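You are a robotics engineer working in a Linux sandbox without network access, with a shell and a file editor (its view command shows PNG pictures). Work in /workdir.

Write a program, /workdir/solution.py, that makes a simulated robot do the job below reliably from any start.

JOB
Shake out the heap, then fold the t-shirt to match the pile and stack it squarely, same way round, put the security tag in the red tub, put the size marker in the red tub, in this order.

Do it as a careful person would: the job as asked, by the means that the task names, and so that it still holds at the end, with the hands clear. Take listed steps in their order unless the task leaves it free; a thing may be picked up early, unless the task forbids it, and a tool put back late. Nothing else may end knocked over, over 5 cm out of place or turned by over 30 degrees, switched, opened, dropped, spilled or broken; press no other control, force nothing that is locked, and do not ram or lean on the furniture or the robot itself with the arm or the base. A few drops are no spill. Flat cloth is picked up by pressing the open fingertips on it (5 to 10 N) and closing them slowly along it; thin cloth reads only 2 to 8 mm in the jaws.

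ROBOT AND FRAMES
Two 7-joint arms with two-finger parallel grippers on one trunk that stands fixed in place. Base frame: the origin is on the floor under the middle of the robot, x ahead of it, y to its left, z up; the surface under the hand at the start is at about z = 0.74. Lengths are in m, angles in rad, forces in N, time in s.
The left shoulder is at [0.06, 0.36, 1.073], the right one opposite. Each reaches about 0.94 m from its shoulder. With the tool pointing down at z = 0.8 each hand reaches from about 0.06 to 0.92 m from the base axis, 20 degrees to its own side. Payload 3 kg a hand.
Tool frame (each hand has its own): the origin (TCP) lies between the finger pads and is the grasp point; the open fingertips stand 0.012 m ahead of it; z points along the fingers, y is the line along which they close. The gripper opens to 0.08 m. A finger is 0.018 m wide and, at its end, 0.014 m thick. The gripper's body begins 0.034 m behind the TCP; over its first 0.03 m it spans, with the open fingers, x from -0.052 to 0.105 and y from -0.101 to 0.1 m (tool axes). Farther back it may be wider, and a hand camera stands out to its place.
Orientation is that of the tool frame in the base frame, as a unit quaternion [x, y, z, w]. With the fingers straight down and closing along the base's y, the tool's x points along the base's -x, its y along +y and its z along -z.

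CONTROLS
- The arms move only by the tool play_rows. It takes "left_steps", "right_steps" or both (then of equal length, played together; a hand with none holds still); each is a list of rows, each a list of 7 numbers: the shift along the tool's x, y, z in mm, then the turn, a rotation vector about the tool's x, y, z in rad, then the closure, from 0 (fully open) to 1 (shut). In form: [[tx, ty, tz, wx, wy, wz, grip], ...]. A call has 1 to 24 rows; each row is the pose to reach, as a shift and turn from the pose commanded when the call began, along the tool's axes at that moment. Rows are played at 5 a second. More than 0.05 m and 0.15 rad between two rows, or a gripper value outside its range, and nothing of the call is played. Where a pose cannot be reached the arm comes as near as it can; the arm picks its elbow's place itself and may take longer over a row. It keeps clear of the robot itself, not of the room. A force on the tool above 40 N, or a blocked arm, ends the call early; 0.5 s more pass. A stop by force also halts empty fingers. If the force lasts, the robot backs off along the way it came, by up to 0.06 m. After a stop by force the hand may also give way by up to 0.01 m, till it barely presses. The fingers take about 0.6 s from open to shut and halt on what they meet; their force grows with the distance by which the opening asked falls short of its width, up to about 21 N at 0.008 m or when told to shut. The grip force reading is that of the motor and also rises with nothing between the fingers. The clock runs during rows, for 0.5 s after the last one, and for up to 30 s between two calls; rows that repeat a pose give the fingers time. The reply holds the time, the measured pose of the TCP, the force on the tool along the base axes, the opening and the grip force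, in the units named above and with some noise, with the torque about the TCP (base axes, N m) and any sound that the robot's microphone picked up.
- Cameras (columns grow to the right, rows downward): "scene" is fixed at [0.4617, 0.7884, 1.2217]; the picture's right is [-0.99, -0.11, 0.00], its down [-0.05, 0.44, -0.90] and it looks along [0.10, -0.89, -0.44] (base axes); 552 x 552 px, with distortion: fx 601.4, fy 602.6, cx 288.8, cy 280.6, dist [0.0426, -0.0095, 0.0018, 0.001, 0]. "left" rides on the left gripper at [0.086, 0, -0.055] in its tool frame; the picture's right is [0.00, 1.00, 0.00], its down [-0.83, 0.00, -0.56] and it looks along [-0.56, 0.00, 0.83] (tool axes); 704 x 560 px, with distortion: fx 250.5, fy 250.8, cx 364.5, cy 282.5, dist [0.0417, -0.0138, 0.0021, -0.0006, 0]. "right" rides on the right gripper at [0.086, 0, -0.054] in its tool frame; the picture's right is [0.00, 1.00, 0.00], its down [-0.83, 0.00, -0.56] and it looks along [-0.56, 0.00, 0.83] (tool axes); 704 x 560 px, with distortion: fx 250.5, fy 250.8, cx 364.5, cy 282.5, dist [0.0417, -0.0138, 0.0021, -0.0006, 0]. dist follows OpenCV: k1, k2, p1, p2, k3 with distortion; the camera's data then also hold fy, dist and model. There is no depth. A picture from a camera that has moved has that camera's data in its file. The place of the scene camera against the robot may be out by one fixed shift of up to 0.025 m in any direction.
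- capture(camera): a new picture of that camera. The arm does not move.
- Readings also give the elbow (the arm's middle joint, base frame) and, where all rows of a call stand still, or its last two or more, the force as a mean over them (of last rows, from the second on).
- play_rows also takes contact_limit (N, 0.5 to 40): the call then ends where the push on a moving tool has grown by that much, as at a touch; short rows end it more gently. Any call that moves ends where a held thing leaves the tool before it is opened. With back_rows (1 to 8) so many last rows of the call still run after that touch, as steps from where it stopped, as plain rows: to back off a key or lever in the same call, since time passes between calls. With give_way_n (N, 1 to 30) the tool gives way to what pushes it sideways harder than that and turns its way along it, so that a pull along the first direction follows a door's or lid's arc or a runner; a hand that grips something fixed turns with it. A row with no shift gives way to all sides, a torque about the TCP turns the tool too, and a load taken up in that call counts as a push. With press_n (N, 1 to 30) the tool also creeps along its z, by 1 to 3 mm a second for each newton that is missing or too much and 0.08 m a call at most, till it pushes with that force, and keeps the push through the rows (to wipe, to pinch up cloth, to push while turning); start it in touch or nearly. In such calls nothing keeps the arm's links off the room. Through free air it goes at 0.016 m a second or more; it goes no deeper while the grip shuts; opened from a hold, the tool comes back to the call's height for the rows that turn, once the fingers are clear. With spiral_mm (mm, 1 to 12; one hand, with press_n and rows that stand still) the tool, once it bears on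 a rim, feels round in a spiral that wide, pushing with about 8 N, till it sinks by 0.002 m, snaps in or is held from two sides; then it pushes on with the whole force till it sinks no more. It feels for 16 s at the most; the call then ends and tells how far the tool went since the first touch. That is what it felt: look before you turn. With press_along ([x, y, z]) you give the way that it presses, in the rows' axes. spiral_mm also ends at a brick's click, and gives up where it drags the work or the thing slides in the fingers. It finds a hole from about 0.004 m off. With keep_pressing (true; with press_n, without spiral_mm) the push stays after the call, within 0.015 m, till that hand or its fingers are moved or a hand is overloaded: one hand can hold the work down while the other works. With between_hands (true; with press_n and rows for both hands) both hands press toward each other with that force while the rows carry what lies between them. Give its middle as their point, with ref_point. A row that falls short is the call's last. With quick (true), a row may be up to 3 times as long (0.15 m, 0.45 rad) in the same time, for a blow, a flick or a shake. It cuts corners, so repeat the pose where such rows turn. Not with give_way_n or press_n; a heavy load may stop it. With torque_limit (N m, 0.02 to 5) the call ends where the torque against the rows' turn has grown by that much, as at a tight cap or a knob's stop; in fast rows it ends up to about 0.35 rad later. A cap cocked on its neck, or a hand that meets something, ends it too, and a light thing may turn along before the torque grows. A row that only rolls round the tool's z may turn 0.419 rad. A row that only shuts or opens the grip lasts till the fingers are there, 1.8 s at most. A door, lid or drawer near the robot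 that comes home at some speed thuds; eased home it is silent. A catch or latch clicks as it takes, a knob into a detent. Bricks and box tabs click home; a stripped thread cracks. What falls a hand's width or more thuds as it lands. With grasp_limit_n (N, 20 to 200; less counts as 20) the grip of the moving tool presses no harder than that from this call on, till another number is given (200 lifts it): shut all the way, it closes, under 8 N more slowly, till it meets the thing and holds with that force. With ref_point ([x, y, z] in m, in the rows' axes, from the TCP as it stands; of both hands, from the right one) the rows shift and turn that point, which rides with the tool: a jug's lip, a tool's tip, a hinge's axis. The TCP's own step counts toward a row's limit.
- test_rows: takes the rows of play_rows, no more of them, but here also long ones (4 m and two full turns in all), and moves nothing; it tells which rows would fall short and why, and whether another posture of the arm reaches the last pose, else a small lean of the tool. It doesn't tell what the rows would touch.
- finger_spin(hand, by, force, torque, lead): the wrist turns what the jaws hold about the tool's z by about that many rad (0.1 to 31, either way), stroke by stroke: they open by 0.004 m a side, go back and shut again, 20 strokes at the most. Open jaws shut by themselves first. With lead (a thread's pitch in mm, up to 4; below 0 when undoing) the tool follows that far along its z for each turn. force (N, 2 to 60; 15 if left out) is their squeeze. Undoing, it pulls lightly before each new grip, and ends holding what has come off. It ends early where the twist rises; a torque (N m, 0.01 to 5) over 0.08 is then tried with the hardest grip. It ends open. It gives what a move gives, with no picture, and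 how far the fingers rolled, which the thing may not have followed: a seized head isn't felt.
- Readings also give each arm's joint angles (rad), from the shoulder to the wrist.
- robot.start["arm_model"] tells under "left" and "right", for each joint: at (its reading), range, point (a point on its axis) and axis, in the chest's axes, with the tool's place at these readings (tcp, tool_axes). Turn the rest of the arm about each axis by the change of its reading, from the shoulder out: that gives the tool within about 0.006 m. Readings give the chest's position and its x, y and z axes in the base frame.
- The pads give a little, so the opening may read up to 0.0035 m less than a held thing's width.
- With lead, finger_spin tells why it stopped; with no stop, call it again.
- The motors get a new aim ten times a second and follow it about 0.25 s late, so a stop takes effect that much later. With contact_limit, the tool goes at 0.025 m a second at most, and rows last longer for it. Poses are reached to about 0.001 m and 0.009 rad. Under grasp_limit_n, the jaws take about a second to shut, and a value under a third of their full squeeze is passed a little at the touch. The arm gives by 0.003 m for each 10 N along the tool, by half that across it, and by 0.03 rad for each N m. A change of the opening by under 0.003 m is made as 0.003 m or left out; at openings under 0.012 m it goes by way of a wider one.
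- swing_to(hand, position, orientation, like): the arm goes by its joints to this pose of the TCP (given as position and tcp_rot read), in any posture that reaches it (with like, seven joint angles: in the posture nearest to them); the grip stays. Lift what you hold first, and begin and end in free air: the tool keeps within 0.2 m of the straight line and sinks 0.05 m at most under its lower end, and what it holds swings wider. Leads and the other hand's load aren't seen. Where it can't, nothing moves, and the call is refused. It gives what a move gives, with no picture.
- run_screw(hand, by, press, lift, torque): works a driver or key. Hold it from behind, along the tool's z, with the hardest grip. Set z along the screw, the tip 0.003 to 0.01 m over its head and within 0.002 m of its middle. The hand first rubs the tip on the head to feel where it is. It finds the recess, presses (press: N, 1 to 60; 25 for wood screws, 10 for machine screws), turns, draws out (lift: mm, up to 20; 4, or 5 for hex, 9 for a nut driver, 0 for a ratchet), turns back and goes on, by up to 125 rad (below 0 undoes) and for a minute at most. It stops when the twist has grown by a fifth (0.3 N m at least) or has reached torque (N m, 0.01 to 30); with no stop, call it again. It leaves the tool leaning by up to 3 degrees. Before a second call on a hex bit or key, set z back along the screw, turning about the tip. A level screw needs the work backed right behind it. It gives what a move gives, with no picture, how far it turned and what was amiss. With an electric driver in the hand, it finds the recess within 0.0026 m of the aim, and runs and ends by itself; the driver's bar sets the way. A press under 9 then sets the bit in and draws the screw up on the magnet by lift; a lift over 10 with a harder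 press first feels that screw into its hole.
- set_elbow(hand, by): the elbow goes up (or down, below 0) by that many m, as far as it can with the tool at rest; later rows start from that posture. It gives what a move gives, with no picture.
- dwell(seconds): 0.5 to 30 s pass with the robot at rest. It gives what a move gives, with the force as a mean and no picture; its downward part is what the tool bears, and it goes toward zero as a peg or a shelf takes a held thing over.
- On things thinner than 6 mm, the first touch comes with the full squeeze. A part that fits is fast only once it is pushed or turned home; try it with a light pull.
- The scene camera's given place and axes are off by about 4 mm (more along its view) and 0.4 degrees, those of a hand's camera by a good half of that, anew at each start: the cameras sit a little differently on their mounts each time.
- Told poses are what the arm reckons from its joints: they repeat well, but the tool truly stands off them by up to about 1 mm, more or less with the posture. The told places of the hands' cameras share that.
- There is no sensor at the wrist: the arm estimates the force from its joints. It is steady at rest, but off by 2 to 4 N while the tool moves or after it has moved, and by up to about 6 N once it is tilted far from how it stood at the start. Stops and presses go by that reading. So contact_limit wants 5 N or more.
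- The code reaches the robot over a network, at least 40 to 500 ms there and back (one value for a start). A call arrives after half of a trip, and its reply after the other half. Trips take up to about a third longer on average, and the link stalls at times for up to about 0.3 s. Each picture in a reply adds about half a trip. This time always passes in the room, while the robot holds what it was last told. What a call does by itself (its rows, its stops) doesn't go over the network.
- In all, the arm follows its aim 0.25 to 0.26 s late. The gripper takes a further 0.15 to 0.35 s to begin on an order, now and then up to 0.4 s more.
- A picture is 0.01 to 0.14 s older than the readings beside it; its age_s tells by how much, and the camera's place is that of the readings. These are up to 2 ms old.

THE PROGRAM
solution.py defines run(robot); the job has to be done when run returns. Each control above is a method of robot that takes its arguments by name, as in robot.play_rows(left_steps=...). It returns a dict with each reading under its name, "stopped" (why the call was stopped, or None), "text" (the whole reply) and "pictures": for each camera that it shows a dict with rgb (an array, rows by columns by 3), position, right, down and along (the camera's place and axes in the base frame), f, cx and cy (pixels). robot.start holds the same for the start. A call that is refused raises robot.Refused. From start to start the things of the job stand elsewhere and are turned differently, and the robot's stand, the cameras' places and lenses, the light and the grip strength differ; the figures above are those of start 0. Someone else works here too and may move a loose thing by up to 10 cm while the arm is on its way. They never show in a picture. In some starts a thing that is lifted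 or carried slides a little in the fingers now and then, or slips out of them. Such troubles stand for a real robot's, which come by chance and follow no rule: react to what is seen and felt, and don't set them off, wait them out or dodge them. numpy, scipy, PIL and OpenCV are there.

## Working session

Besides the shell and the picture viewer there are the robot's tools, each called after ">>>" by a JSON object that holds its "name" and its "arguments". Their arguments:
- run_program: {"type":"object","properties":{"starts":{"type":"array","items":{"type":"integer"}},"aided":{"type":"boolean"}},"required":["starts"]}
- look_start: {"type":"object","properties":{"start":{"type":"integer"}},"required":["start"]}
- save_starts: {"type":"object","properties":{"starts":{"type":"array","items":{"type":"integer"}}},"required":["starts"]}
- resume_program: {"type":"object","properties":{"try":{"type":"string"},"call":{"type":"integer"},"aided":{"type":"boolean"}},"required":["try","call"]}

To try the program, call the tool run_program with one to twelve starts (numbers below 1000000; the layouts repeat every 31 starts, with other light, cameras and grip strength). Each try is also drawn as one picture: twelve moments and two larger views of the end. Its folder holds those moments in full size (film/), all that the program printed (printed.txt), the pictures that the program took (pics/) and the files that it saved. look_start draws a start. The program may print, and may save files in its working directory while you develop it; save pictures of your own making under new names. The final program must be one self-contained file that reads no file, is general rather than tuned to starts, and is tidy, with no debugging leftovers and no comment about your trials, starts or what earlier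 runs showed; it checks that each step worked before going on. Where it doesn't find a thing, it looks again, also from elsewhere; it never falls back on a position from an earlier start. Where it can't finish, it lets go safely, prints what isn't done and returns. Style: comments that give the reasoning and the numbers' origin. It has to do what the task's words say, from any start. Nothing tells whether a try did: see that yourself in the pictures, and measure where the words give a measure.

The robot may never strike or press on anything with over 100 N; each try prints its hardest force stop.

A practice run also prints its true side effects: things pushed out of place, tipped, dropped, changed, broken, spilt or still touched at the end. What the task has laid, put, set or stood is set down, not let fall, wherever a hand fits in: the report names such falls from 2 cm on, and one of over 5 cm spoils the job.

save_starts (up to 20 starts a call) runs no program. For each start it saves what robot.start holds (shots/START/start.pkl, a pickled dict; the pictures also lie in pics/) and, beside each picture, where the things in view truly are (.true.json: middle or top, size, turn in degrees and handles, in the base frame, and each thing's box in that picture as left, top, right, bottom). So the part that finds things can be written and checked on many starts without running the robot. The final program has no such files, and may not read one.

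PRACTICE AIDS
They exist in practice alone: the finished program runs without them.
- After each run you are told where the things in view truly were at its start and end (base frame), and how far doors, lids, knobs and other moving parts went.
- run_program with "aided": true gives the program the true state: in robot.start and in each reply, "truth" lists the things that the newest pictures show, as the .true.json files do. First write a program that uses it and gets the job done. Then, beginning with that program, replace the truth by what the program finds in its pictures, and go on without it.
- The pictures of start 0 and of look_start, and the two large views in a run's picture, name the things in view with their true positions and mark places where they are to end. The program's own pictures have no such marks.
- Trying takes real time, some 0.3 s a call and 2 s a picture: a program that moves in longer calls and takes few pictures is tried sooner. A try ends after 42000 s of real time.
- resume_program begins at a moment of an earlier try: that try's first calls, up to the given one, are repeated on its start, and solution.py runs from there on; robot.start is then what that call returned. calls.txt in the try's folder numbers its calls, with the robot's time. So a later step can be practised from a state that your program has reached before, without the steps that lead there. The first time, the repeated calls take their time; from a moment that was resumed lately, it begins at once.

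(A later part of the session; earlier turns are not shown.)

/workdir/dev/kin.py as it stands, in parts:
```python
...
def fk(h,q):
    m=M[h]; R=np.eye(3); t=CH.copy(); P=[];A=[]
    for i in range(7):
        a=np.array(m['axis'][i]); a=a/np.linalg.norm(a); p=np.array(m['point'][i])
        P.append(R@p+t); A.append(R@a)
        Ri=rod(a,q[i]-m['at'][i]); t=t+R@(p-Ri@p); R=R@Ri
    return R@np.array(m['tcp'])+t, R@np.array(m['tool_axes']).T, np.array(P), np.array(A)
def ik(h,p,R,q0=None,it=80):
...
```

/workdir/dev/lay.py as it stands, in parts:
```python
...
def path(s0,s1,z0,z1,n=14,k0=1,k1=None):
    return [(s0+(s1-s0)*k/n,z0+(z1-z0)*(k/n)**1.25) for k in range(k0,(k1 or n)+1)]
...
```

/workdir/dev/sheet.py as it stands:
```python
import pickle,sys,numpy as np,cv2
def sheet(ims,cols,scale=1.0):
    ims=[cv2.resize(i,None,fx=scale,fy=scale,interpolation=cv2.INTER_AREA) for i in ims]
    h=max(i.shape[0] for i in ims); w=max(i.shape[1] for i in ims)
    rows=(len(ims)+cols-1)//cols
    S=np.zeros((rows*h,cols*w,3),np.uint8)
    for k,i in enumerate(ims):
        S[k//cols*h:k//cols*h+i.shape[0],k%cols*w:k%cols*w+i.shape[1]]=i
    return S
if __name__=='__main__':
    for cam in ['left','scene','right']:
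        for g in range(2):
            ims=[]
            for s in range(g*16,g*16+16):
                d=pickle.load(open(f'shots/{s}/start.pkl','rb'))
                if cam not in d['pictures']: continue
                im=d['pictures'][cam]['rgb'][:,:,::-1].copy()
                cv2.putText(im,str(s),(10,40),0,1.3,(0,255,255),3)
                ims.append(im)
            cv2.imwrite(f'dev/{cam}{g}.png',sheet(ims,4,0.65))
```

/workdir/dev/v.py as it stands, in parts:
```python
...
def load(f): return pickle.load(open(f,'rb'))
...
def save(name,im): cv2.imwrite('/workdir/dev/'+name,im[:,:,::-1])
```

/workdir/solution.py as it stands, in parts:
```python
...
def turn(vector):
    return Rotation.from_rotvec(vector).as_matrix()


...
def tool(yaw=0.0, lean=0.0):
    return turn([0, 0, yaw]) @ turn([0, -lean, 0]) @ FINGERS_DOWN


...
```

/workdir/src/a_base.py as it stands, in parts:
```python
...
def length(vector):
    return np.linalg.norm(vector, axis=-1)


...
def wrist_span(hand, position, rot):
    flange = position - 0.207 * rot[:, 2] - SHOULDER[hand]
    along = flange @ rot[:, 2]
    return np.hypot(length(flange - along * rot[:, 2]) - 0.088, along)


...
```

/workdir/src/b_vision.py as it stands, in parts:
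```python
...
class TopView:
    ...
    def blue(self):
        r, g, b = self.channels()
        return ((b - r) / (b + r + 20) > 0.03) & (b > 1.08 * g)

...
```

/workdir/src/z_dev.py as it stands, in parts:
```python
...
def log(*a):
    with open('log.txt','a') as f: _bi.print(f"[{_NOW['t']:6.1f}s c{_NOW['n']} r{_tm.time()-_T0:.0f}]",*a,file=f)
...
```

View /workdir/dev/o.png

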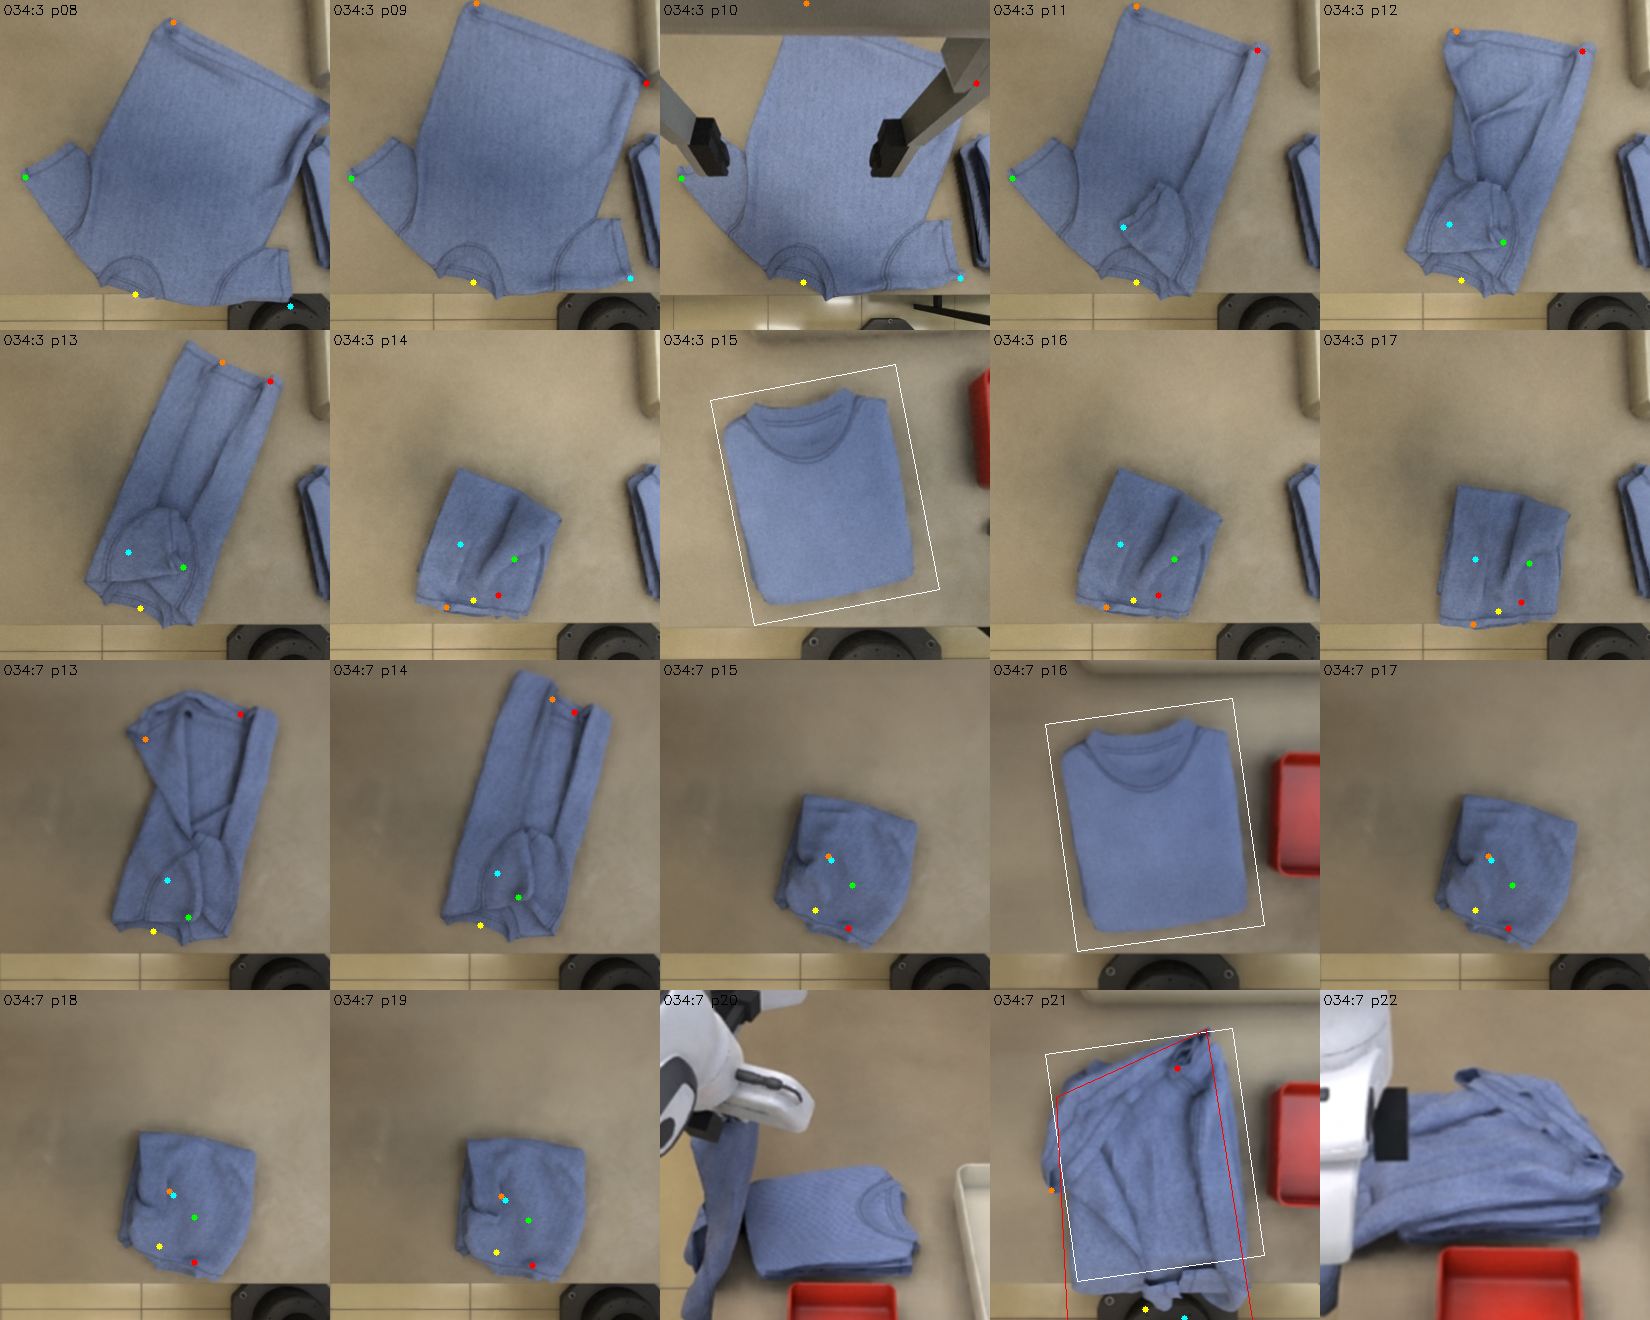

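```bash
cd /workdir && python3 -c "
import pickle
s=pickle.load(open('shots/0/start.pkl','rb'))
import pprint
for h in ('left','right'):
    pprint.pprint(s['arm_model'][h],width=200)
"; ls dev; grep -l "leant" runs/*/moves.txt | head -40; grep -h "leant" runs/*/moves.txt | sed 's/.*\(the [a-z]* [a-z]* leant[^N]*N\).*/\1/' | sort | uniq -c
```

```text
{'at': [0.56549, -0.31329, 0.12758, 2.32373, 0.04555, 1.13062, 0.66951],
 'axis': [[0.0, 0.0, -1.0], [0.5358, 0.8443, 0.0], [0.2602, -0.1651, -0.9513], [0.6337, 0.7726, 0.0392], [-0.7095, 0.5603, 0.4275], [0.619, 0.7854, -0.0019], [0.0023, 0.0006, 1.0]],
 'point': [[0.06, 0.36, 0.0], [0.06, 0.36, 0.0], [-0.0222, 0.4122, 0.3006], [0.0379, 0.3616, 0.3258], [0.3357, 0.1218, 0.2362], [0.3357, 0.1218, 0.2362], [0.4046, 0.0673, 0.1291]],
 'range': [[-2.86234, 2.86234], [-1.72788, 1.72788], [-2.86234, 2.86234], [0.10472, 3.03687], [-2.86234, 2.86234], [-0.57596, 3.12414], [-3.64774, 2.07694]],
 'slides': [False, False, False, False, False, False, False],
 'tcp': [0.4044, 0.0672, 0.0291],
 'tool_axes': [[-1.0, -0.0019, 0.0023], [-0.0019, 1.0, -0.0006], [-0.0023, -0.0006, -1.0]]}
{'at': [-0.01728, -0.0452, 0.00157, 2.26404, 0.0, 0.92206, -0.01676],
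 'axis': [[0.0, 0.0, 1.0], [0.0173, 0.9999, 0.0], [-0.0452, 0.0008, 0.999], [0.0157, 0.9999, -0.0001], [0.7972, -0.0126, -0.6036], [0.0158, 0.9999, 0.0], [0.0008, 0.0, -1.0]],
 'point': [[0.06, -0.36, 0.0], [0.06, -0.36, 0.0], [0.0457, -0.3598, 0.3157], [0.1281, -0.361, 0.3194], [0.484, -0.3667, 0.1534], [0.484, -0.3667, 0.1534], [0.5721, -0.3681, 0.0465]],
 'range': [[-2.86234, 2.86234], [-1.72788, 1.72788], [-2.86234, 2.86234], [0.10472, 3.03687], [-2.86234, 2.86234], [-0.57596, 3.12414], [-3.64774, 2.07694]],
 'slides': [False, False, False, False, False, False, False],
 'tcp': [0.5722, -0.3681, -0.0535],
 'tool_axes': [[-1.0, -0.001, -0.0008], [-0.001, 1.0, 0.0], [0.0008, 0.0, -1.0]]}
a.png
b.png
b_vision_028.py
base0.py
brief.py
c_job_024.py
c_job_028.py
c_job_032.py
c_job_hub.py
core.py
dry.py
e1.py
e2.py
e3.py
e4.py
e5.py
e6.py
e7.py
f1.py
fin.py
g1.py
hooks.py
key.py
kin.py
lay.py
left0.png
left1.png
lib7.py
mk.sh
o.png
o2.png
out.png
out2.png
r1.py
r2.py
r3.py
right0.png
right1.png
scene0.png
scene1.png
seq.py
sheet.py
show.py
t_face.py
t_fit.py
t_hem.py
t_strip.py
t_vis.py
t_wide.py
tops.py
tp.py
v.py
runs/007_start7/moves.txt
runs/034_start3/moves.txt
      1 the left forearm leant on something, up to 7 N
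      1 the right wrist leant on something, up to 82 N
```

View /workdir/start0/pics/000_scene.png

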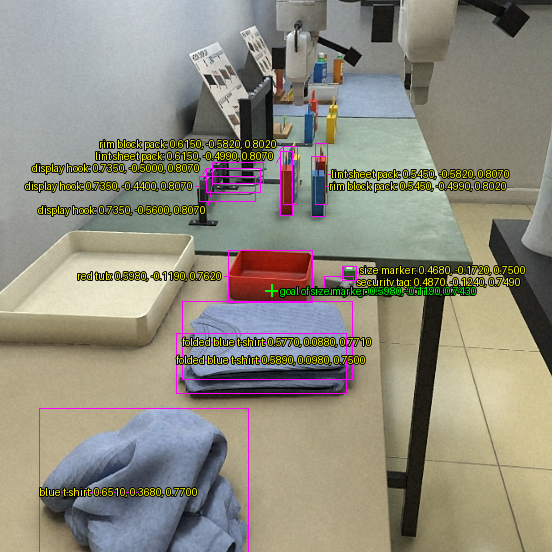

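```bash
cd /workdir && cat dev/kin.py; cat dev/v.py; grep -h -A3 "^10[23] " runs/034_start3/moves.txt | cut -c1-300 | head; sed -n 100,106p runs/034_start3/calls.txt | cut -c1-300
```

```text
import numpy as np,pickle
from scipy.spatial.transform import Rotation as Rot
_d=pickle.load(open('/workdir/shots/0/start.pkl','rb')); M=_d['arm_model']; CH=np.array([0,0,1.073])
def rod(a,t):
    K=np.array([[0,-a[2],a[1]],[a[2],0,-a[0]],[-a[1],a[0],0]]); return np.eye(3)+np.sin(t)*K+(1-np.cos(t))*K@K
def fk(h,q):
    m=M[h]; R=np.eye(3); t=CH.copy(); P=[];A=[]
    for i in range(7):
        a=np.array(m['axis'][i]); a=a/np.linalg.norm(a); p=np.array(m['point'][i])
        P.append(R@p+t); A.append(R@a)
        Ri=rod(a,q[i]-m['at'][i]); t=t+R@(p-Ri@p); R=R@Ri
    return R@np.array(m['tcp'])+t, R@np.array(m['tool_axes']).T, np.array(P), np.array(A)
def ik(h,p,R,q0=None,it=80):
    m=M[h]; lo,hi=np.array(m['range']).T; q=np.array(m['at'] if q0 is None else q0,float)
    for _ in range(it):
        pp,RR,P,A=fk(h,q)
        e=np.r_[p-pp,0.3*Rot.from_matrix(R@RR.T).as_rotvec()]
        if np.linalg.norm(e)<3e-4: break
        J=np.vstack([np.cross(A,pp-P).T,0.3*A.T])
        free=np.ones(7,bool)
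        for _ in range(3):
            Jf=J*free; dq=Jf.T@np.linalg.solve(Jf@Jf.T+1e-3*np.eye(6),e)
            b=((q<=lo+0.02)&(dq<0))|((q>=hi-0.02)&(dq>0))
            if not b.any(): break
            free&=~b
        dq*=min(1,0.3/max(1e-9,np.abs(dq).max())); q=np.clip(q+dq,lo+0.02,hi-0.02)
    return q,np.linalg.norm(e)
import sys,pickle,numpy as np,cv2
sys.path.insert(0,'/workdir/dev')
from base0 import *
from sheet import sheet
def load(f): return pickle.load(open(f,'rb'))
def grid(im,x1,y1,res):
    im=im.copy()
    for x in np.arange(0.3,1.25,0.1):
        r=int((x1-x)/res); cv2.line(im,(0,r),(12,r),(255,255,0),1); cv2.putText(im,f'{x:.1f}',(14,r+4),0,0.4,(255,255,0),1)
    for y in np.arange(-0.3,1.25,0.1):
        c=int((y1-y)/res); cv2.line(im,(c,0),(c,12),(255,255,0),1); cv2.putText(im,f'{y:.1f}',(c-10,24),0,0.4,(255,255,0),1)
    return im
def save(name,im): cv2.imwrite('/workdir/dev/'+name,im[:,:,::-1])
102 211.5 {'press_n': 7} | l n4 [0.4422, 0.5528, 0.7579] gap 0.0033 F [0.5, -1.2, 6.6] q [-0.379, 0.405, -0.052, 2.583, 0.188, 0.155, -2.321]
103 213.5 {} | l n24 [0.4408, 0.5522, 0.7775] gap 0.0033 F [-1.1, -1.4, 0.6] q [-0.354, 0.337, -0.084, 2.602, 0.164, 0.206, -2.299] | r n24 [0.4484, 0.4171, 0.797] gap 0.0048 F [-1.4, 0.2, -0.8] q [1.3, 1.693, -0.719, 0.723, 0.082, -0.483, -2.457]
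      ['right hand out of reach, approached as far as the arm can: row 7 (row 7: joint 2 at its end (1 is at the shoulder); short by 0.004 m and 0.157 rad)', 'the right wrist leant on something, up to 82 N', 'hardest press of base, trunk or arm so far: 40 N', 'stops so far: 1', 'stopped in row 7 (ri
100 206.0 s play_rows
101 208.5 s play_rows
102 211.5 s play_rows
103 213.5 s play_rows
```

```bash
cd /workdir && cat > dev/t_ik.py <<'E'
import sys; sys.path.insert(0,'/workdir/dev'); sys.path.insert(0,'/workdir')
from kin import *
import solution as S
np.set_printoptions(precision=3,suppress=True,linewidth=200)
for h,q in (('right',[1.3,1.693,-0.719,0.723,0.082,-0.483,-2.457]),('right',[0.922, 1.363, 0.293, 0.913, -0.586, 0.314, -2.841]),('left',[-0.354,0.337,-0.084,2.602,0.164,0.206,-2.299])):
    p,R,P,A=fk(h,q); print(h,'tcp',p,'z',R[:,2],'x',R[:,0],'elbow',P[3],'wrist',P[5],'flange',P[6])
def pose(hand,pitch,lean,flip=False):
    s=1 if hand=='left' else -1
    return S.turn([0,-pitch,0])@S.turn([-s*lean,0,0])@S.tool(-s*np.pi/2*(-1 if flip else 1))
for hand,q0,ys in (('left',[-0.35,0.37,-0.08,2.5,0.16,0.3,-2.0],(0.40,0.48,0.56)),('right',[0.9,1.0,0.2,1.3,0,0.6,-0.5],(0.28,0.36))):
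  for y in ys:
    for pitch in (0.7,0.9,1.1):
      for lean in (0,0.3,0.6):
        q=np.array(q0)
        for k in np.linspace(0,1,8):
            R=pose(hand,pitch*k,lean*k); p=np.array([0.39,y,0.88-0.13*k]); q,e=ik(hand,p,R,q)
        _,_,P,_=fk(hand,q)
        print(hand,y,pitch,lean,'err %.4f'%e,'q',q.round(2),'elbow',P[3].round(2),'wrist',P[5].round(2),'flange',P[6].round(2))
E
python3 dev/t_ik.py
```

```text
right tcp [0.45  0.417 0.797] z [ 0.432  0.86  -0.272] x [0.118 0.245 0.962] elbow [ 0.194 -0.08   0.973] wrist [0.402 0.197 0.788] flange [0.407 0.331 0.824]
right tcp [0.448 0.41  0.763] z [ 0.259  0.506 -0.823] x [0.37  0.735 0.568] elbow [ 0.238 -0.086  1.061] wrist [0.387 0.232 0.885] flange [0.423 0.359 0.845]
left tcp [0.441 0.553 0.778] z [ 0.003 -0.005 -1.   ] x [ 0.134  0.991 -0.005] elbow [0.228 0.43  1.344] wrist [0.368 0.505 0.985] flange [0.441 0.554 0.878]
left 0.4 0.7 0 err 0.1005 q [ 1.67 -0.63 -2.15  3.02  0.15 -0.56 -2.42] elbow [0.15 0.57 1.3 ] wrist [0.24 0.4  0.96] flange [0.35 0.45 0.89]
left 0.4 0.7 0.3 err 0.0000 q [ 1.25  0.95 -1.03  2.91  2.61  1.33 -3.63] elbow [0.22 0.11 1.22] wrist [0.28 0.39 0.95] flange [0.33 0.43 0.82]
left 0.4 0.7 0.6 err 0.0002 q [ 1.07  1.18 -1.07  2.84  2.38  1.83 -3.63] elbow [0.27 0.13 1.16] wrist [0.28 0.45 0.94] flange [0.34 0.46 0.81]
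left 0.4 0.9 0 err 0.1003 q [ 0.77 -1.54 -2.53  3.02 -0.17 -0.56 -3.63] elbow [-0.13  0.62  1.02] wrist [0.18 0.41 0.9 ] flange [0.26 0.46 0.8 ]
left 0.4 0.9 0.3 err 0.0308 q [ 1.09 -1.46 -2.35  2.95 -0.   -0.56 -3.41] elbow [-0.04  0.67  1.05] wrist [0.22 0.41 0.9 ] flange [0.31 0.45 0.8 ]
left 0.4 0.9 0.6 err 0.0000 q [ 1.12  1.36 -0.94  2.89  2.74  2.06 -3.63] elbow [0.26 0.1  1.09] wrist [0.25 0.45 0.92] flange [0.33 0.46 0.8 ]
left 0.4 1.1 0 err 0.0668 q [ 0.68 -1.71 -2.78  2.95 -0.56 -0.56 -3.63] elbow [-0.16  0.57  0.95] wrist [0.17 0.38 0.86] flange [0.26 0.44 0.78]
left 0.4 1.1 0.3 err 0.0598 q [ 1.23  1.15 -1.    2.96  2.84  1.72 -3.63] elbow [0.23 0.1  1.16] wrist [0.25 0.42 0.94] flange [0.33 0.45 0.83]
left 0.4 1.1 0.6 err 0.0003 q [ 0.95 -1.47 -2.39  2.88 -0.05 -0.15 -3.56] elbow [-0.08  0.65  1.04] wrist [0.21 0.45 0.88] flange [0.32 0.46 0.79]
left 0.48 0.7 0 err 0.0001 q [ 1.2   1.06 -1.02  2.86  2.75  1.14 -3.63] elbow [0.23 0.11 1.19] wrist [0.29 0.4  0.93] flange [0.33 0.48 0.83]
left 0.48 0.7 0.3 err 0.0000 q [ 1.03  1.2  -1.09  2.84  2.48  1.6  -3.63] elbow [0.28 0.13 1.15] wrist [0.28 0.47 0.95] flange [0.33 0.51 0.82]
left 0.48 0.7 0.6 err 0.0001 q [ 0.87  1.46 -1.13  2.73  2.33  2.1  -3.63] elbow [0.32 0.17 1.07] wrist [0.28 0.53 0.94] flange [0.34 0.54 0.81]
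left 0.48 0.9 0 err 0.0305 q [ 1.19  1.12 -1.02  2.9   2.84  1.33 -3.63] elbow [0.24 0.11 1.17] wrist [0.27 0.42 0.94] flange [0.32 0.49 0.83]
left 0.48 0.9 0.3 err 0.0003 q [ 1.05  1.35 -0.96  2.89  2.83  1.83 -3.63] elbow [0.28 0.12 1.1 ] wrist [0.24 0.47 0.92] flange [0.32 0.51 0.81]
left 0.48 0.9 0.6 err 0.0002 q [ 0.89  1.6  -1.02  2.77  2.67  2.29 -3.63] elbow [0.31 0.16 1.02] wrist [0.25 0.53 0.92] flange [0.33 0.54 0.8 ]
left 0.48 1.1 0 err 0.0358 q [ 0.7  -1.69 -2.54  2.89 -0.33 -0.56 -3.63] elbow [-0.14  0.59  0.97] wrist [0.2  0.43 0.87] flange [0.29 0.5  0.78]
left 0.48 1.1 0.3 err 0.0429 q [ 0.97  1.37 -0.98  2.88  2.84  1.98 -3.63] elbow [0.3  0.14 1.09] wrist [0.24 0.49 0.92] flange [0.32 0.52 0.82]
left 0.48 1.1 0.6 err 0.0222 q [ 0.85  1.63 -0.96  2.76  2.84  2.4  -3.63] elbow [0.32 0.17 1.01] wrist [0.23 0.54 0.9 ] flange [0.33 0.54 0.8 ]
left 0.56 0.7 0 err 0.0002 q [ 0.97  1.26 -1.07  2.79  2.63  1.37 -3.63] elbow [0.3  0.14 1.13] wrist [0.29 0.48 0.94] flange [0.33 0.56 0.83]
left 0.56 0.7 0.3 err 0.0001 q [-2.03  1.07  1.09  2.72  0.73 -0.22 -3.63] elbow [-0.01  0.66  1.19] wrist [0.28 0.55 0.95] flange [0.33 0.59 0.82]
left 0.56 0.7 0.6 err 0.0002 q [-1.79  0.75  0.86  2.57  0.83  0.42 -3.63] elbow [0.07 0.62 1.27] wrist [0.28 0.61 0.94] flange [0.34 0.62 0.81]
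left 0.56 0.9 0 err 0.0132 q [ 0.95  1.34 -1.01  2.82  2.84  1.57 -3.63] elbow [0.3  0.14 1.1 ] wrist [0.26 0.49 0.92] flange [0.32 0.56 0.82]
left 0.56 0.9 0.3 err 0.0002 q [-2.21  1.26  1.02  2.76  0.41 -0.21 -3.63] elbow [-0.07  0.65  1.13] wrist [0.24 0.55 0.92] flange [0.32 0.59 0.81]
left 0.56 0.9 0.6 err 0.0002 q [-2.08  1.02  0.95  2.6   0.52  0.33 -3.63] elbow [-0.02  0.65  1.2 ] wrist [0.25 0.61 0.92] flange [0.33 0.62 0.8 ]
left 0.56 1.1 0 err 0.0543 q [ 0.86  1.33 -1.04  2.83  2.84  1.73 -3.63] elbow [0.32 0.17 1.11] wrist [0.25 0.51 0.93] flange [0.32 0.58 0.83]
left 0.56 1.1 0.3 err 0.0002 q [-2.38  1.42  0.91  2.75  0.1  -0.12 -3.63] elbow [-0.13  0.63  1.07] wrist [0.21 0.55 0.89] flange [0.3  0.59 0.79]
left 0.56 1.1 0.6 err 0.0002 q [-2.26  1.24  0.93  2.6   0.23  0.34 -3.63] elbow [-0.09  0.65  1.13] wrist [0.22 0.61 0.88] flange [0.32 0.62 0.79]
right 0.28 0.7 0 err 0.0001 q [ 1.52  1.01 -0.43  1.56 -0.67  0.52  0.33] elbow [ 0.11 -0.05  1.18] wrist [0.28 0.2  0.93] flange [0.33 0.28 0.83]
right 0.28 0.7 0.3 err 0.0000 q [ 1.71  1.11 -0.72  1.72 -0.64 -0.01  0.44] elbow [ 0.07 -0.05  1.16] wrist [0.31 0.14 0.91] flange [0.33 0.25 0.82]
right 0.28 0.7 0.6 err 0.0003 q [ 1.76  1.27 -0.81  1.8  -0.21 -0.49  0.15] elbow [ 0.06 -0.04  1.11] wrist [0.32 0.09 0.85] flange [0.34 0.22 0.81]
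right 0.28 0.9 0 err 0.0001 q [ 1.66  1.09 -0.56  1.55 -0.81  0.57  0.54] elbow [ 0.08 -0.05  1.16] wrist [0.26 0.2  0.91] flange [0.31 0.28 0.81]
right 0.28 0.9 0.3 err 0.0000 q [ 1.9   1.27 -0.93  1.7  -0.79  0.02  0.75] elbow [ 0.02 -0.04  1.12] wrist [0.29 0.16 0.91] flange [0.32 0.25 0.81]
right 0.28 0.9 0.6 err 0.0000 q [ 2.    1.57 -1.1   1.8  -0.18 -0.48  0.45] elbow [-0.01 -0.04  1.04] wrist [0.31 0.1  0.86] flange [0.33 0.22 0.8 ]
right 0.28 1.1 0 err 0.0002 q [ 1.76  1.18 -0.65  1.51 -0.91  0.66  0.71] elbow [ 0.05 -0.04  1.13] wrist [0.23 0.21 0.89] flange [0.3  0.28 0.8 ]
right 0.28 1.1 0.3 err 0.0002 q [ 2.01  1.4  -1.04  1.67 -0.95  0.13  1.  ] elbow [-0.01 -0.04  1.09] wrist [0.26 0.17 0.9 ] flange [0.3  0.25 0.79]
right 0.28 1.1 0.6 err 0.0003 q [ 2.1   1.71 -1.09  1.8   0.29 -0.41  0.07] elbow [-0.03 -0.06  0.99] wrist [0.28 0.09 0.81] flange [0.32 0.22 0.79]
right 0.36 0.7 0 err 0.0001 q [ 1.45  1.23 -0.34  1.1  -0.55  0.75  0.18] elbow [ 0.13 -0.04  1.11] wrist [0.27 0.27 0.92] flange [0.33 0.36 0.83]
right 0.36 0.7 0.3 err 0.0003 q [ 1.54  1.18 -0.52  1.36 -0.59  0.23  0.31] elbow [ 0.11 -0.04  1.13] wrist [0.3  0.22 0.9 ] flange [0.33 0.33 0.82]
right 0.36 0.7 0.6 err 0.0001 q [ 1.65  1.33 -0.76  1.46 -0.34 -0.26  0.27] elbow [ 0.09 -0.04  1.09] wrist [0.33 0.17 0.86] flange [0.34 0.3  0.81]
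right 0.36 0.9 0 err 0.0003 q [ 1.55  1.29 -0.46  1.09 -0.66  0.78  0.35] elbow [ 0.1  -0.04  1.09] wrist [0.25 0.28 0.9 ] flange [0.31 0.36 0.81]
right 0.36 0.9 0.3 err 0.0002 q [ 1.68  1.28 -0.71  1.34 -0.74  0.27  0.55] elbow [ 0.08 -0.04  1.1 ] wrist [0.28 0.23 0.9 ] flange [0.32 0.33 0.81]
right 0.36 0.9 0.6 err 0.0000 q [ 1.86  1.56 -1.09  1.45 -0.39 -0.26  0.59] elbow [ 0.04 -0.04  1.04] wrist [0.32 0.18 0.87] flange [0.33 0.3  0.8 ]
right 0.36 1.1 0 err 0.0001 q [ 1.63  1.37 -0.57  1.04 -0.76  0.85  0.49] elbow [ 0.09 -0.03  1.07] wrist [0.22 0.28 0.88] flange [0.3  0.36 0.8 ]
right 0.36 1.1 0.3 err 0.0002 q [ 1.79  1.38 -0.84  1.31 -0.86  0.36  0.75] elbow [ 0.05 -0.03  1.08] wrist [0.26 0.24 0.88] flange [0.3  0.33 0.79]
right 0.36 1.1 0.6 err 0.0003 q [ 1.93  1.71 -1.33  1.3  -1.14 -0.13  1.48] elbow [ 0.03 -0.04  1.01] wrist [0.28 0.24 0.9 ] flange [0.32 0.3  0.79]
```

```bash
cd /workdir && cat > dev/t_ik2.py <<'E'
import sys; sys.path.insert(0,'/workdir/dev'); sys.path.insert(0,'/workdir')
from kin import *
import solution as S
from scipy.optimize import least_squares
np.set_printoptions(precision=2,suppress=True,linewidth=200)
def best(h,p,R,seeds):
    lo,hi=np.array(M[h]['range']).T; out=[]
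    for q0 in seeds:
        def res(q):
            pp,RR,P,A=fk(h,q); m=np.minimum(q-lo,hi-q)
            return np.r_[100*(p-pp),30*Rot.from_matrix(R@RR.T).as_rotvec(),0.5*np.maximum(0.35-m,0),0.01*(q-q0)]
        r=least_squares(res,np.clip(q0,lo+.01,hi-.01),bounds=(lo,hi),max_nfev=60)
        out.append((np.linalg.norm(r.fun[:6])>0.1,-min(np.minimum(r.x-lo,hi-r.x).min(),0.3),r.x))
    return out
def pose(hand,pitch,lean,flip=False):
    s=1 if hand=='left' else -1
    return S.turn([0,-pitch,0])@S.turn([-s*lean,0,0])@S.tool(-s*np.pi/2*(-1 if flip else 1))
if __name__=='__main__':
  for flip in (False,True):
   for y in (0.48,0.54):
    for pitch in (0.4,0.6,0.8,1.0):
      for lean in (0.1,0.35,0.6):
        R=pose('left',pitch,lean,flip); p=np.array([0.40,y,0.755])
        o=best('left',p,R,[np.array([-0.9,0.4,0.3,2.6,0.4,0.0,-2.6+3.14*flip]),np.array([1.0,1.1,-1.0,2.8,1.8,1.0,-3+3.14*flip])])
        print(flip,y,pitch,lean,*[f"| {'X' if b else 'ok'} m{-m:.2f} {q}" for b,m,q in o])
E
python3 dev/t_ik2.py
```

```text
False 0.48 0.4 0.1 | ok m0.06 [-1.17  0.6   0.61  2.89  0.   -0.51 -2.28] | ok m0.27 [ 1.23  1.14 -1.16  2.77  2.24  1.15 -3.31]
False 0.48 0.4 0.35 | ok m0.29 [-1.62  0.78  1.08  2.75  0.96 -0.18 -3.31] | ok m0.29 [ 1.13  1.37 -1.22  2.75  2.18  1.64 -3.31]
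False 0.48 0.4 0.6 | ok m0.30 [-1.56  0.64  0.91  2.68  0.8   0.28 -3.22] | ok m0.23 [ 0.92  1.42 -1.24  2.64  2.04  1.95 -3.41]
False 0.48 0.6 0.1 | X m0.00 [-1.54  0.81  0.81  2.9   0.   -0.58 -2.59] | ok m0.19 [ 1.31  1.29 -1.08  2.85  2.58  1.33 -3.36]
False 0.48 0.6 0.35 | ok m0.21 [-1.85  1.06  1.09  2.83  0.58 -0.37 -3.3 ] | ok m0.22 [ 1.14  1.43 -1.14  2.82  2.46  1.76 -3.39]
False 0.48 0.6 0.6 | ok m0.30 [-1.85  0.89  1.02  2.74  0.59  0.11 -3.3 ] | ok m0.14 [ 0.93  1.51 -1.18  2.7   2.28  2.08 -3.5 ]
False 0.48 0.8 0.1 | X m0.00 [-1.94  1.17  0.9   2.9  -0.   -0.58 -3.09] | ok m0.01 [ 1.24  1.25 -0.99  2.89  2.85  1.42 -3.52]
False 0.48 0.8 0.35 | ok m0.16 [-2.01  1.23  0.97  2.87  0.21 -0.41 -3.3 ] | ok m0.12 [ 1.09  1.41 -1.04  2.85  2.68  1.84 -3.53]
False 0.48 0.8 0.6 | ok m0.26 [-2.04  1.11  0.98  2.78  0.25  0.03 -3.3 ] | ok m0.08 [ 0.92  1.58 -1.09  2.75  2.55  2.22 -3.56]
False 0.48 1.0 0.1 | X m0.00 [-2.28  1.57  0.81  2.9  -0.01 -0.58 -3.6 ] | X m0.00 [ 1.11  1.18 -1.01  2.9   2.86  1.56 -3.65]
False 0.48 1.0 0.35 | ok m0.19 [-2.08  1.32  0.71  2.84 -0.53 -0.39 -2.97] | X m0.00 [ 0.99  1.39 -0.95  2.86  2.86  1.97 -3.65]
False 0.48 1.0 0.6 | ok m0.30 [-2.27  1.4   0.76  2.73 -0.73  0.11 -2.82] | ok m0.00 [ 0.87  1.6  -0.99  2.76  2.77  2.33 -3.65]
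False 0.54 0.4 0.1 | ok m0.20 [-1.47  0.65  0.8   2.81  0.25 -0.38 -2.66] | ok m0.30 [ 1.1   1.39 -1.19  2.72  2.24  1.4  -3.32]
False 0.54 0.4 0.35 | ok m0.30 [-1.62  0.65  0.94  2.69  0.74  0.02 -3.17] | ok m0.24 [ 0.91  1.42 -1.25  2.64  2.09  1.71 -3.41]
False 0.54 0.4 0.6 | ok m0.30 [-1.5   0.58  0.74  2.57  0.74  0.45 -3.21] | ok m0.15 [ 0.7   1.44 -1.26  2.51  1.94  1.96 -3.5 ]
False 0.54 0.6 0.1 | ok m0.01 [-1.66  0.86  0.81  2.84 -0.   -0.57 -2.72] | ok m0.25 [ 1.11  1.44 -1.12  2.79  2.53  1.51 -3.4 ]
False 0.54 0.6 0.35 | ok m0.30 [-1.9   0.92  1.05  2.74  0.57 -0.15 -3.3 ] | ok m0.16 [ 0.91  1.5  -1.19  2.71  2.35  1.86 -3.49]
False 0.54 0.6 0.6 | ok m0.30 [-1.89  0.84  0.96  2.64  0.42  0.27 -3.2 ] | ok m0.05 [ 0.7   1.53 -1.23  2.57  2.15  2.12 -3.6 ]
False 0.54 0.8 0.1 | X m0.00 [-1.97  1.17  0.9   2.84 -0.   -0.58 -3.1 ] | ok m0.10 [ 1.04  1.4  -1.04  2.82  2.77  1.6  -3.54]
False 0.54 0.8 0.35 | ok m0.26 [-2.08  1.13  1.    2.78  0.23 -0.2  -3.3 ] | ok m0.08 [ 0.87  1.52 -1.1   2.75  2.59  1.98 -3.57]
False 0.54 0.8 0.6 | ok m0.30 [-2.08  1.05  0.97  2.66  0.21  0.22 -3.28] | ok m0.02 [ 0.71  1.66 -1.16  2.62  2.44  2.31 -3.63]
False 0.54 1.0 0.1 | X m0.00 [-2.22  1.48  0.87  2.84 -0.04 -0.58 -3.46] | X m0.00 [ 0.93  1.34 -1.01  2.83  2.86  1.73 -3.65]
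False 0.54 1.0 0.35 | ok m0.30 [-2.21  1.32  0.71  2.69 -0.94 -0.16 -2.61] | ok m0.00 [ 0.81  1.54 -1.    2.77  2.83  2.11 -3.65]
False 0.54 1.0 0.6 | ok m0.30 [-2.24  1.27  0.92  2.66 -0.06  0.23 -3.3 ] | ok m0.00 [ 0.69  1.73 -1.06  2.64  2.72  2.44 -3.65]
True 0.48 0.4 0.1 | ok m0.30 [-0.31  0.36  0.03  2.6   2.29  0.26 -1.  ] | ok m0.30 [ 0.88  0.66 -0.99  2.71  2.15  0.73 -0.48]
True 0.48 0.4 0.35 | ok m0.30 [-1.12  0.45  0.69  2.63  1.67  0.21 -0.65] | ok m0.30 [ 0.81  0.76 -1.09  2.69  1.92  1.1  -0.41]
True 0.48 0.4 0.6 | ok m0.30 [-1.38  0.54  0.78  2.65  1.04  0.39 -0.24] | ok m0.30 [ 0.66  0.88 -1.1   2.6   1.75  1.44 -0.41]
True 0.48 0.6 0.1 | X m0.00 [-1.54  0.81  0.81  2.9   0.   -0.58  0.55] | ok m0.30 [ 0.53  0.47 -0.78  2.73  2.4   0.73 -0.93]
True 0.48 0.6 0.35 | ok m0.30 [-1.33  0.52  0.78  2.62  1.97  0.3  -1.15] | ok m0.30 [ 0.62  0.63 -0.97  2.73  2.07  1.1  -0.7 ]
True 0.48 0.6 0.6 | ok m0.30 [-1.57  0.65  0.89  2.65  1.23  0.35 -0.61] | ok m0.30 [ 0.57  0.84 -1.05  2.64  1.87  1.49 -0.64]
True 0.48 0.8 0.1 | X m0.00 [-1.94  1.17  0.9   2.9  -0.   -0.58  0.05] | ok m0.24 [ 0.39  0.47 -0.72  2.8   2.52  0.97 -1.15]
True 0.48 0.8 0.35 | ok m0.30 [-1.57  0.65  0.87  2.64  2.05  0.39 -1.49] | ok m0.27 [ 0.49  0.64 -0.91  2.76  2.19  1.27 -0.93]
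True 0.48 0.8 0.6 | ok m0.30 [-1.67  0.73  0.9   2.64  1.37  0.41 -0.95] | ok m0.30 [ 0.45  0.83 -0.98  2.67  1.95  1.59 -0.86]
True 0.48 1.0 0.1 | X m0.00 [-2.28  1.58  0.81  2.9  -0.   -0.58 -0.47] | ok m0.21 [-0.13  0.44 -0.37  2.82  2.52  1.17 -1.43]
True 0.48 1.0 0.35 | ok m0.18 [-2.11  1.34  0.74  2.85 -0.4  -0.38  0.05] | ok m0.26 [ 0.29  0.66 -0.79  2.78  2.25  1.47 -1.15]
True 0.48 1.0 0.6 | ok m0.30 [-1.9   0.96  0.97  2.65  1.26  0.35 -1.14] | ok m0.30 [ 0.3   0.84 -0.89  2.67  2.    1.72 -1.07]
True 0.54 0.4 0.1 | ok m0.30 [-0.93  0.44  0.47  2.51  2.15  0.11 -1.12] | ok m0.30 [ 0.9   0.99 -1.14  2.68  2.1   1.06 -0.38]
True 0.54 0.4 0.35 | ok m0.30 [-1.26  0.48  0.68  2.6   1.29  0.23 -0.43] | ok m0.30 [ 0.71  0.97 -1.16  2.61  1.87  1.31 -0.41]
True 0.54 0.4 0.6 | ok m0.30 [-1.32  0.51  0.59  2.55  0.9   0.53 -0.18] | ok m0.30 [ 0.46  0.91 -1.08  2.49  1.64  1.46 -0.45]
True 0.54 0.6 0.1 | ok m0.30 [-1.12  0.44  0.53  2.56  2.33  0.32 -1.45] | ok m0.30 [ 0.61  0.68 -0.98  2.69  2.24  0.94 -0.78]
True 0.54 0.6 0.35 | ok m0.30 [-1.55  0.61  0.88  2.58  1.59  0.21 -0.93] | ok m0.30 [ 0.62  0.91 -1.11  2.65  2.02  1.37 -0.63]
True 0.54 0.6 0.6 | ok m0.30 [-1.55  0.61  0.76  2.57  1.02  0.48 -0.48] | ok m0.30 [ 0.38  0.88 -1.04  2.52  1.75  1.52 -0.66]
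True 0.54 0.8 0.1 | X m0.00 [-1.97  1.17  0.9   2.84 -0.   -0.58  0.04] | ok m0.30 [ 0.3   0.55 -0.8   2.72  2.35  1.04 -1.09]
True 0.54 0.8 0.35 | ok m0.30 [-1.73  0.72  0.92  2.58  1.73  0.3  -1.28] | ok m0.30 [ 0.54  0.94 -1.07  2.69  2.16  1.54 -0.81]
True 0.54 0.8 0.6 | ok m0.30 [-1.78  0.76  0.88  2.58  1.03  0.44 -0.71] | ok m0.30 [ 0.24  0.85 -0.96  2.54  1.81  1.59 -0.87]
True 0.54 1.0 0.1 | X m0.00 [-2.23  1.49  0.88  2.84 -0.01 -0.58 -0.35] | ok m0.28 [ 0.15  0.6  -0.73  2.76  2.41  1.31 -1.24]
True 0.54 1.0 0.35 | ok m0.30 [-2.25  1.36  1.06  2.74  0.64 -0.16 -0.77] | ok m0.30 [ 0.32  0.87 -0.95  2.69  2.2   1.65 -1.04]
True 0.54 1.0 0.6 | ok m0.30 [-1.78  0.79  0.8   2.55  1.18  0.59 -1.02] | ok m0.30 [ 0.05  0.82 -0.84  2.54  1.83  1.66 -1.08]
```

```bash
cd /workdir && cat > dev/t_edge.py <<'E'
import sys,glob; sys.path.insert(0,'/workdir/dev'); sys.path.insert(0,'/workdir')
from v import load,save
import numpy as np,cv2,solution as S
def find_edge(picture,y):
    view=S.TopView(picture,np.array([0.42,y]),(0.04,0.2),S.TABLE_Z,0.001)
    step=S.length(cv2.Sobel(np.log(cv2.GaussianBlur(view.rgb,(0,0),1.0)+20),-1,0,1))
    bare=cv2.dilate(view.blue().astype(np.uint8),np.ones((9,9),np.uint8))==0
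    prof=np.array([np.percentile(r[b],25) if b.sum()>40 else 0 for r,b in zip(step,bare)])
    k=prof.argmax(); return view.xy[k,0,0],prof[k],np.sort(prof[abs(np.arange(len(prof))-k)>4])[-1],view
ims=[]
for run in ('034','030','028'):
  for d in sorted(glob.glob(f'/workdir/runs/{run}_start*')):
    out=[]
    for f in sorted(glob.glob(d+'/p*_left.pkl')):
        p=load(f)
        if p['position'][2]>1.1 and 0.45<p['position'][1]<0.6:
            r=[find_edge(p,y) for y in (0.35,0.7)]; out.append([r[0][0],r[1][0],r[0][1]/r[0][2]])
    o=np.array(out); print(d[-11:],len(o),np.median(o,0).round(3),o.min(0).round(3),o.max(0).round(3))
    if run=='034': ims.append(r[0][3].rgb.astype(np.uint8)[::-1,::-1][:80,:400])
save('o.png',np.vstack([np.hstack(ims[k:k+3]) for k in range(0,12,3)]))
E
python3 dev/t_edge.py; python3 - <<'E'
import sys; sys.path.insert(0,'/workdir/dev'); sys.path.insert(0,'/workdir')
from t_ik2 import *
for y in (0.36,0.40,0.44):
  for x,z,pitch,lean in ((0.34,0.745,1.0,0.35),(0.41,0.765,1.0,0.35),(0.43,0.85,0.6,0.35),(0.43,0.99,0.3,0.35),(0.43,0.99,0.0,0.35)):
    o=best('right',np.array([x,y,z]),pose('right',pitch,lean),[np.array([1.6,1.3,-0.6,1.2,-0.7,0.3,0.5])]); b,m,q=o[0]
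    print(y,x,z,pitch,'X' if b else 'ok',round(-m,2),q,'wrist',fk('right',q)[2][5], round(S.wrist_span('right',np.array([x,y,z]),pose('right',pitch,lean)),3))
E
```

```text
/034_start0 12 [0.418 0.415 6.896] [0.417 0.415 3.582] [ 0.418  0.417 12.599]
/034_start1 13 [0.43  0.382 2.462] [0.428 0.381 1.793] [0.431 0.426 4.75 ]
034_start11 19 [ 0.418  0.421 21.354] [ 0.418  0.421 13.694] [ 0.419  0.422 30.525]
034_start14 12 [0.417 0.418 8.17 ] [0.417 0.381 4.903] [ 0.418  0.419 14.474]
034_start23 7 [0.399 0.398 3.29 ] [0.396 0.396 2.58 ] [0.4   0.398 4.1  ]
034_start24 5 [0.426 0.382 6.964] [0.425 0.381 4.278] [0.426 0.426 7.355]
034_start26 10 [0.421 0.421 5.557] [0.42  0.42  3.785] [ 0.422  0.421 16.718]
/034_start3 13 [0.423 0.42  3.138] [0.421 0.418 1.637] [  0.446   0.442 278.583]
/034_start4 4 [0.422 0.382 5.051] [0.42  0.381 3.76 ] [0.422 0.421 5.516]
/034_start5 13 [ 0.422  0.419 13.098] [0.419 0.381 5.704] [ 0.423  0.422 29.897]
/034_start7 14 [0.421 0.421 4.3  ] [0.42  0.42  2.721] [0.421 0.421 7.1  ]
/034_start9 6 [0.423 0.421 9.795] [0.422 0.421 4.316] [4.44000e-01 4.42000e-01 4.81714e+02]
/030_start0 9 [0.418 0.415 6.677] [0.416 0.415 5.433] [ 0.418  0.417 11.136]
/030_start1 10 [0.43  0.382 3.078] [0.428 0.381 1.924] [0.431 0.383 4.706]
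030_start11 14 [ 0.419  0.421 17.672] [ 0.418  0.421 12.713] [ 0.42   0.421 27.167]
030_start14 7 [0.417 0.418 6.065] [0.416 0.381 4.679] [0.418 0.418 8.962]
030_start16 7 [0.418 0.42  9.284] [0.417 0.418 5.308] [  0.42    0.421 347.569]
030_start20 10 [0.421 0.42  9.524] [0.42  0.419 5.416] [ 0.421  0.42  12.721]
030_start23 8 [0.399 0.398 3.577] [0.397 0.397 2.253] [0.4   0.401 4.195]
030_start24 11 [0.426 0.382 5.591] [0.421 0.381 4.241] [0.426 0.425 7.79 ]
030_start26 11 [0.422 0.421 5.261] [0.42  0.42  3.825] [ 0.423  0.421 14.235]
/030_start3 13 [0.423 0.42  3.5  ] [0.421 0.417 1.412] [4.45000e-01 4.45000e-01 4.47288e+02]
/030_start4 10 [0.421 0.381 3.8  ] [0.42  0.381 1.828] [0.422 0.421 6.283]
/030_start9 7 [0.423 0.421 6.123] [0.422 0.421 2.849] [4.42000e-01 4.40000e-01 5.78846e+02]
/028_start0 10 [0.418 0.415 8.804] [0.417 0.415 4.995] [ 0.418  0.416 16.166]
/028_start1 7 [0.43  0.382 2.771] [0.428 0.381 2.532] [0.43  0.382 5.007]
028_start11 8 [ 0.419  0.421 17.153] [ 0.418  0.42  12.609] [ 0.419  0.421 24.081]
028_start13 17 [0.418 0.419 7.981] [0.417 0.418 4.6  ] [ 0.418  0.419 23.376]
028_start14 6 [0.417 0.418 6.603] [0.417 0.381 3.01 ] [ 0.418  0.419 10.83 ]
028_start16 13 [ 0.418  0.42  11.815] [0.416 0.419 4.828] [  0.422   0.423 243.149]
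028_start18 8 [ 0.419  0.416 10.444] [0.418 0.416 7.498] [  0.443   0.441 388.739]
/028_start2 11 [ 0.422  0.422 11.363] [0.421 0.381 5.563] [ 0.423  0.423 16.796]
028_start23 7 [0.398 0.398 3.263] [0.396 0.396 2.359] [0.401 0.399 3.982]
/028_start3 10 [0.423 0.42  4.329] [0.421 0.418 1.956] [  0.446   0.444 432.012]
/028_start4 6 [0.422 0.382 2.521] [0.42  0.381 2.015] [0.422 0.42  4.545]
/028_start9 8 [0.423 0.421 6.844] [0.422 0.421 4.204] [4.43000e-01 4.41000e-01 5.94154e+02]
0.36 0.34 0.745 1.0 ok 0.3 [ 1.86  1.32 -0.82  1.42 -0.87  0.27  0.79] wrist [0.23 0.23 0.89] 0.629
0.36 0.41 0.765 1.0 ok 0.3 [ 1.71  1.31 -0.8   1.33 -0.9   0.23  0.72] wrist [0.3  0.23 0.91] 0.643
0.36 0.43 0.85 0.6 ok 0.3 [ 1.4   0.96 -0.4   1.45 -0.4   0.23 -0.05] wrist [0.33 0.21 0.98] 0.633
0.36 0.43 0.99 0.3 ok 0.3 [ 1.14  0.71 -0.04  1.39 -0.13  0.6  -0.43] wrist [0.35 0.21 1.14] 0.644
0.36 0.43 0.99 0.0 ok 0.3 [ 0.95  0.78  0.17  1.23  0.07  0.84 -0.55] wrist [0.38 0.22 1.16] 0.669
0.4 0.34 0.745 1.0 ok 0.3 [ 1.75  1.37 -0.73  1.2  -0.78  0.39  0.65] wrist [0.23 0.26 0.88] 0.665
0.4 0.41 0.765 1.0 ok 0.3 [ 1.6   1.38 -0.71  1.09 -0.79  0.35  0.55] wrist [0.29 0.26 0.89] 0.678
0.4 0.43 0.85 0.6 ok 0.3 [ 1.37  1.08 -0.36  1.21 -0.33  0.35 -0.11] wrist [0.33 0.25 0.98] 0.669
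0.4 0.43 0.99 0.3 ok 0.3 [ 1.17  0.86 -0.06  1.13 -0.1   0.71 -0.42] wrist [0.35 0.25 1.14] 0.68
0.4 0.43 0.99 0.0 ok 0.3 [ 1.03  0.96  0.12  0.89  0.08  0.98 -0.52] wrist [0.39 0.26 1.16] 0.703
0.44 0.34 0.745 1.0 ok 0.3 [ 1.36  1.4  -0.08  0.81 -1.36  0.73  0.62] wrist [0.22 0.3  0.88] 0.702
0.44 0.41 0.765 1.0 ok 0.22 [ 1.27  1.51 -0.1   0.61 -1.25  0.68  0.43] wrist [0.29 0.29 0.89] 0.714
0.44 0.43 0.85 0.6 ok 0.3 [ 1.29  1.25 -0.25  0.85 -0.37  0.54 -0.13] wrist [0.33 0.29 0.98] 0.706
0.44 0.43 0.99 0.3 ok 0.3 [ 1.16  1.13  0.    0.64 -0.15  0.93 -0.41] wrist [0.35 0.29 1.14] 0.717
0.44 0.43 0.99 0.0 X 0.3 [ 1.06  1.21  0.16  0.47  0.    1.13 -0.47] wrist [0.38 0.28 1.15] 0.739
```

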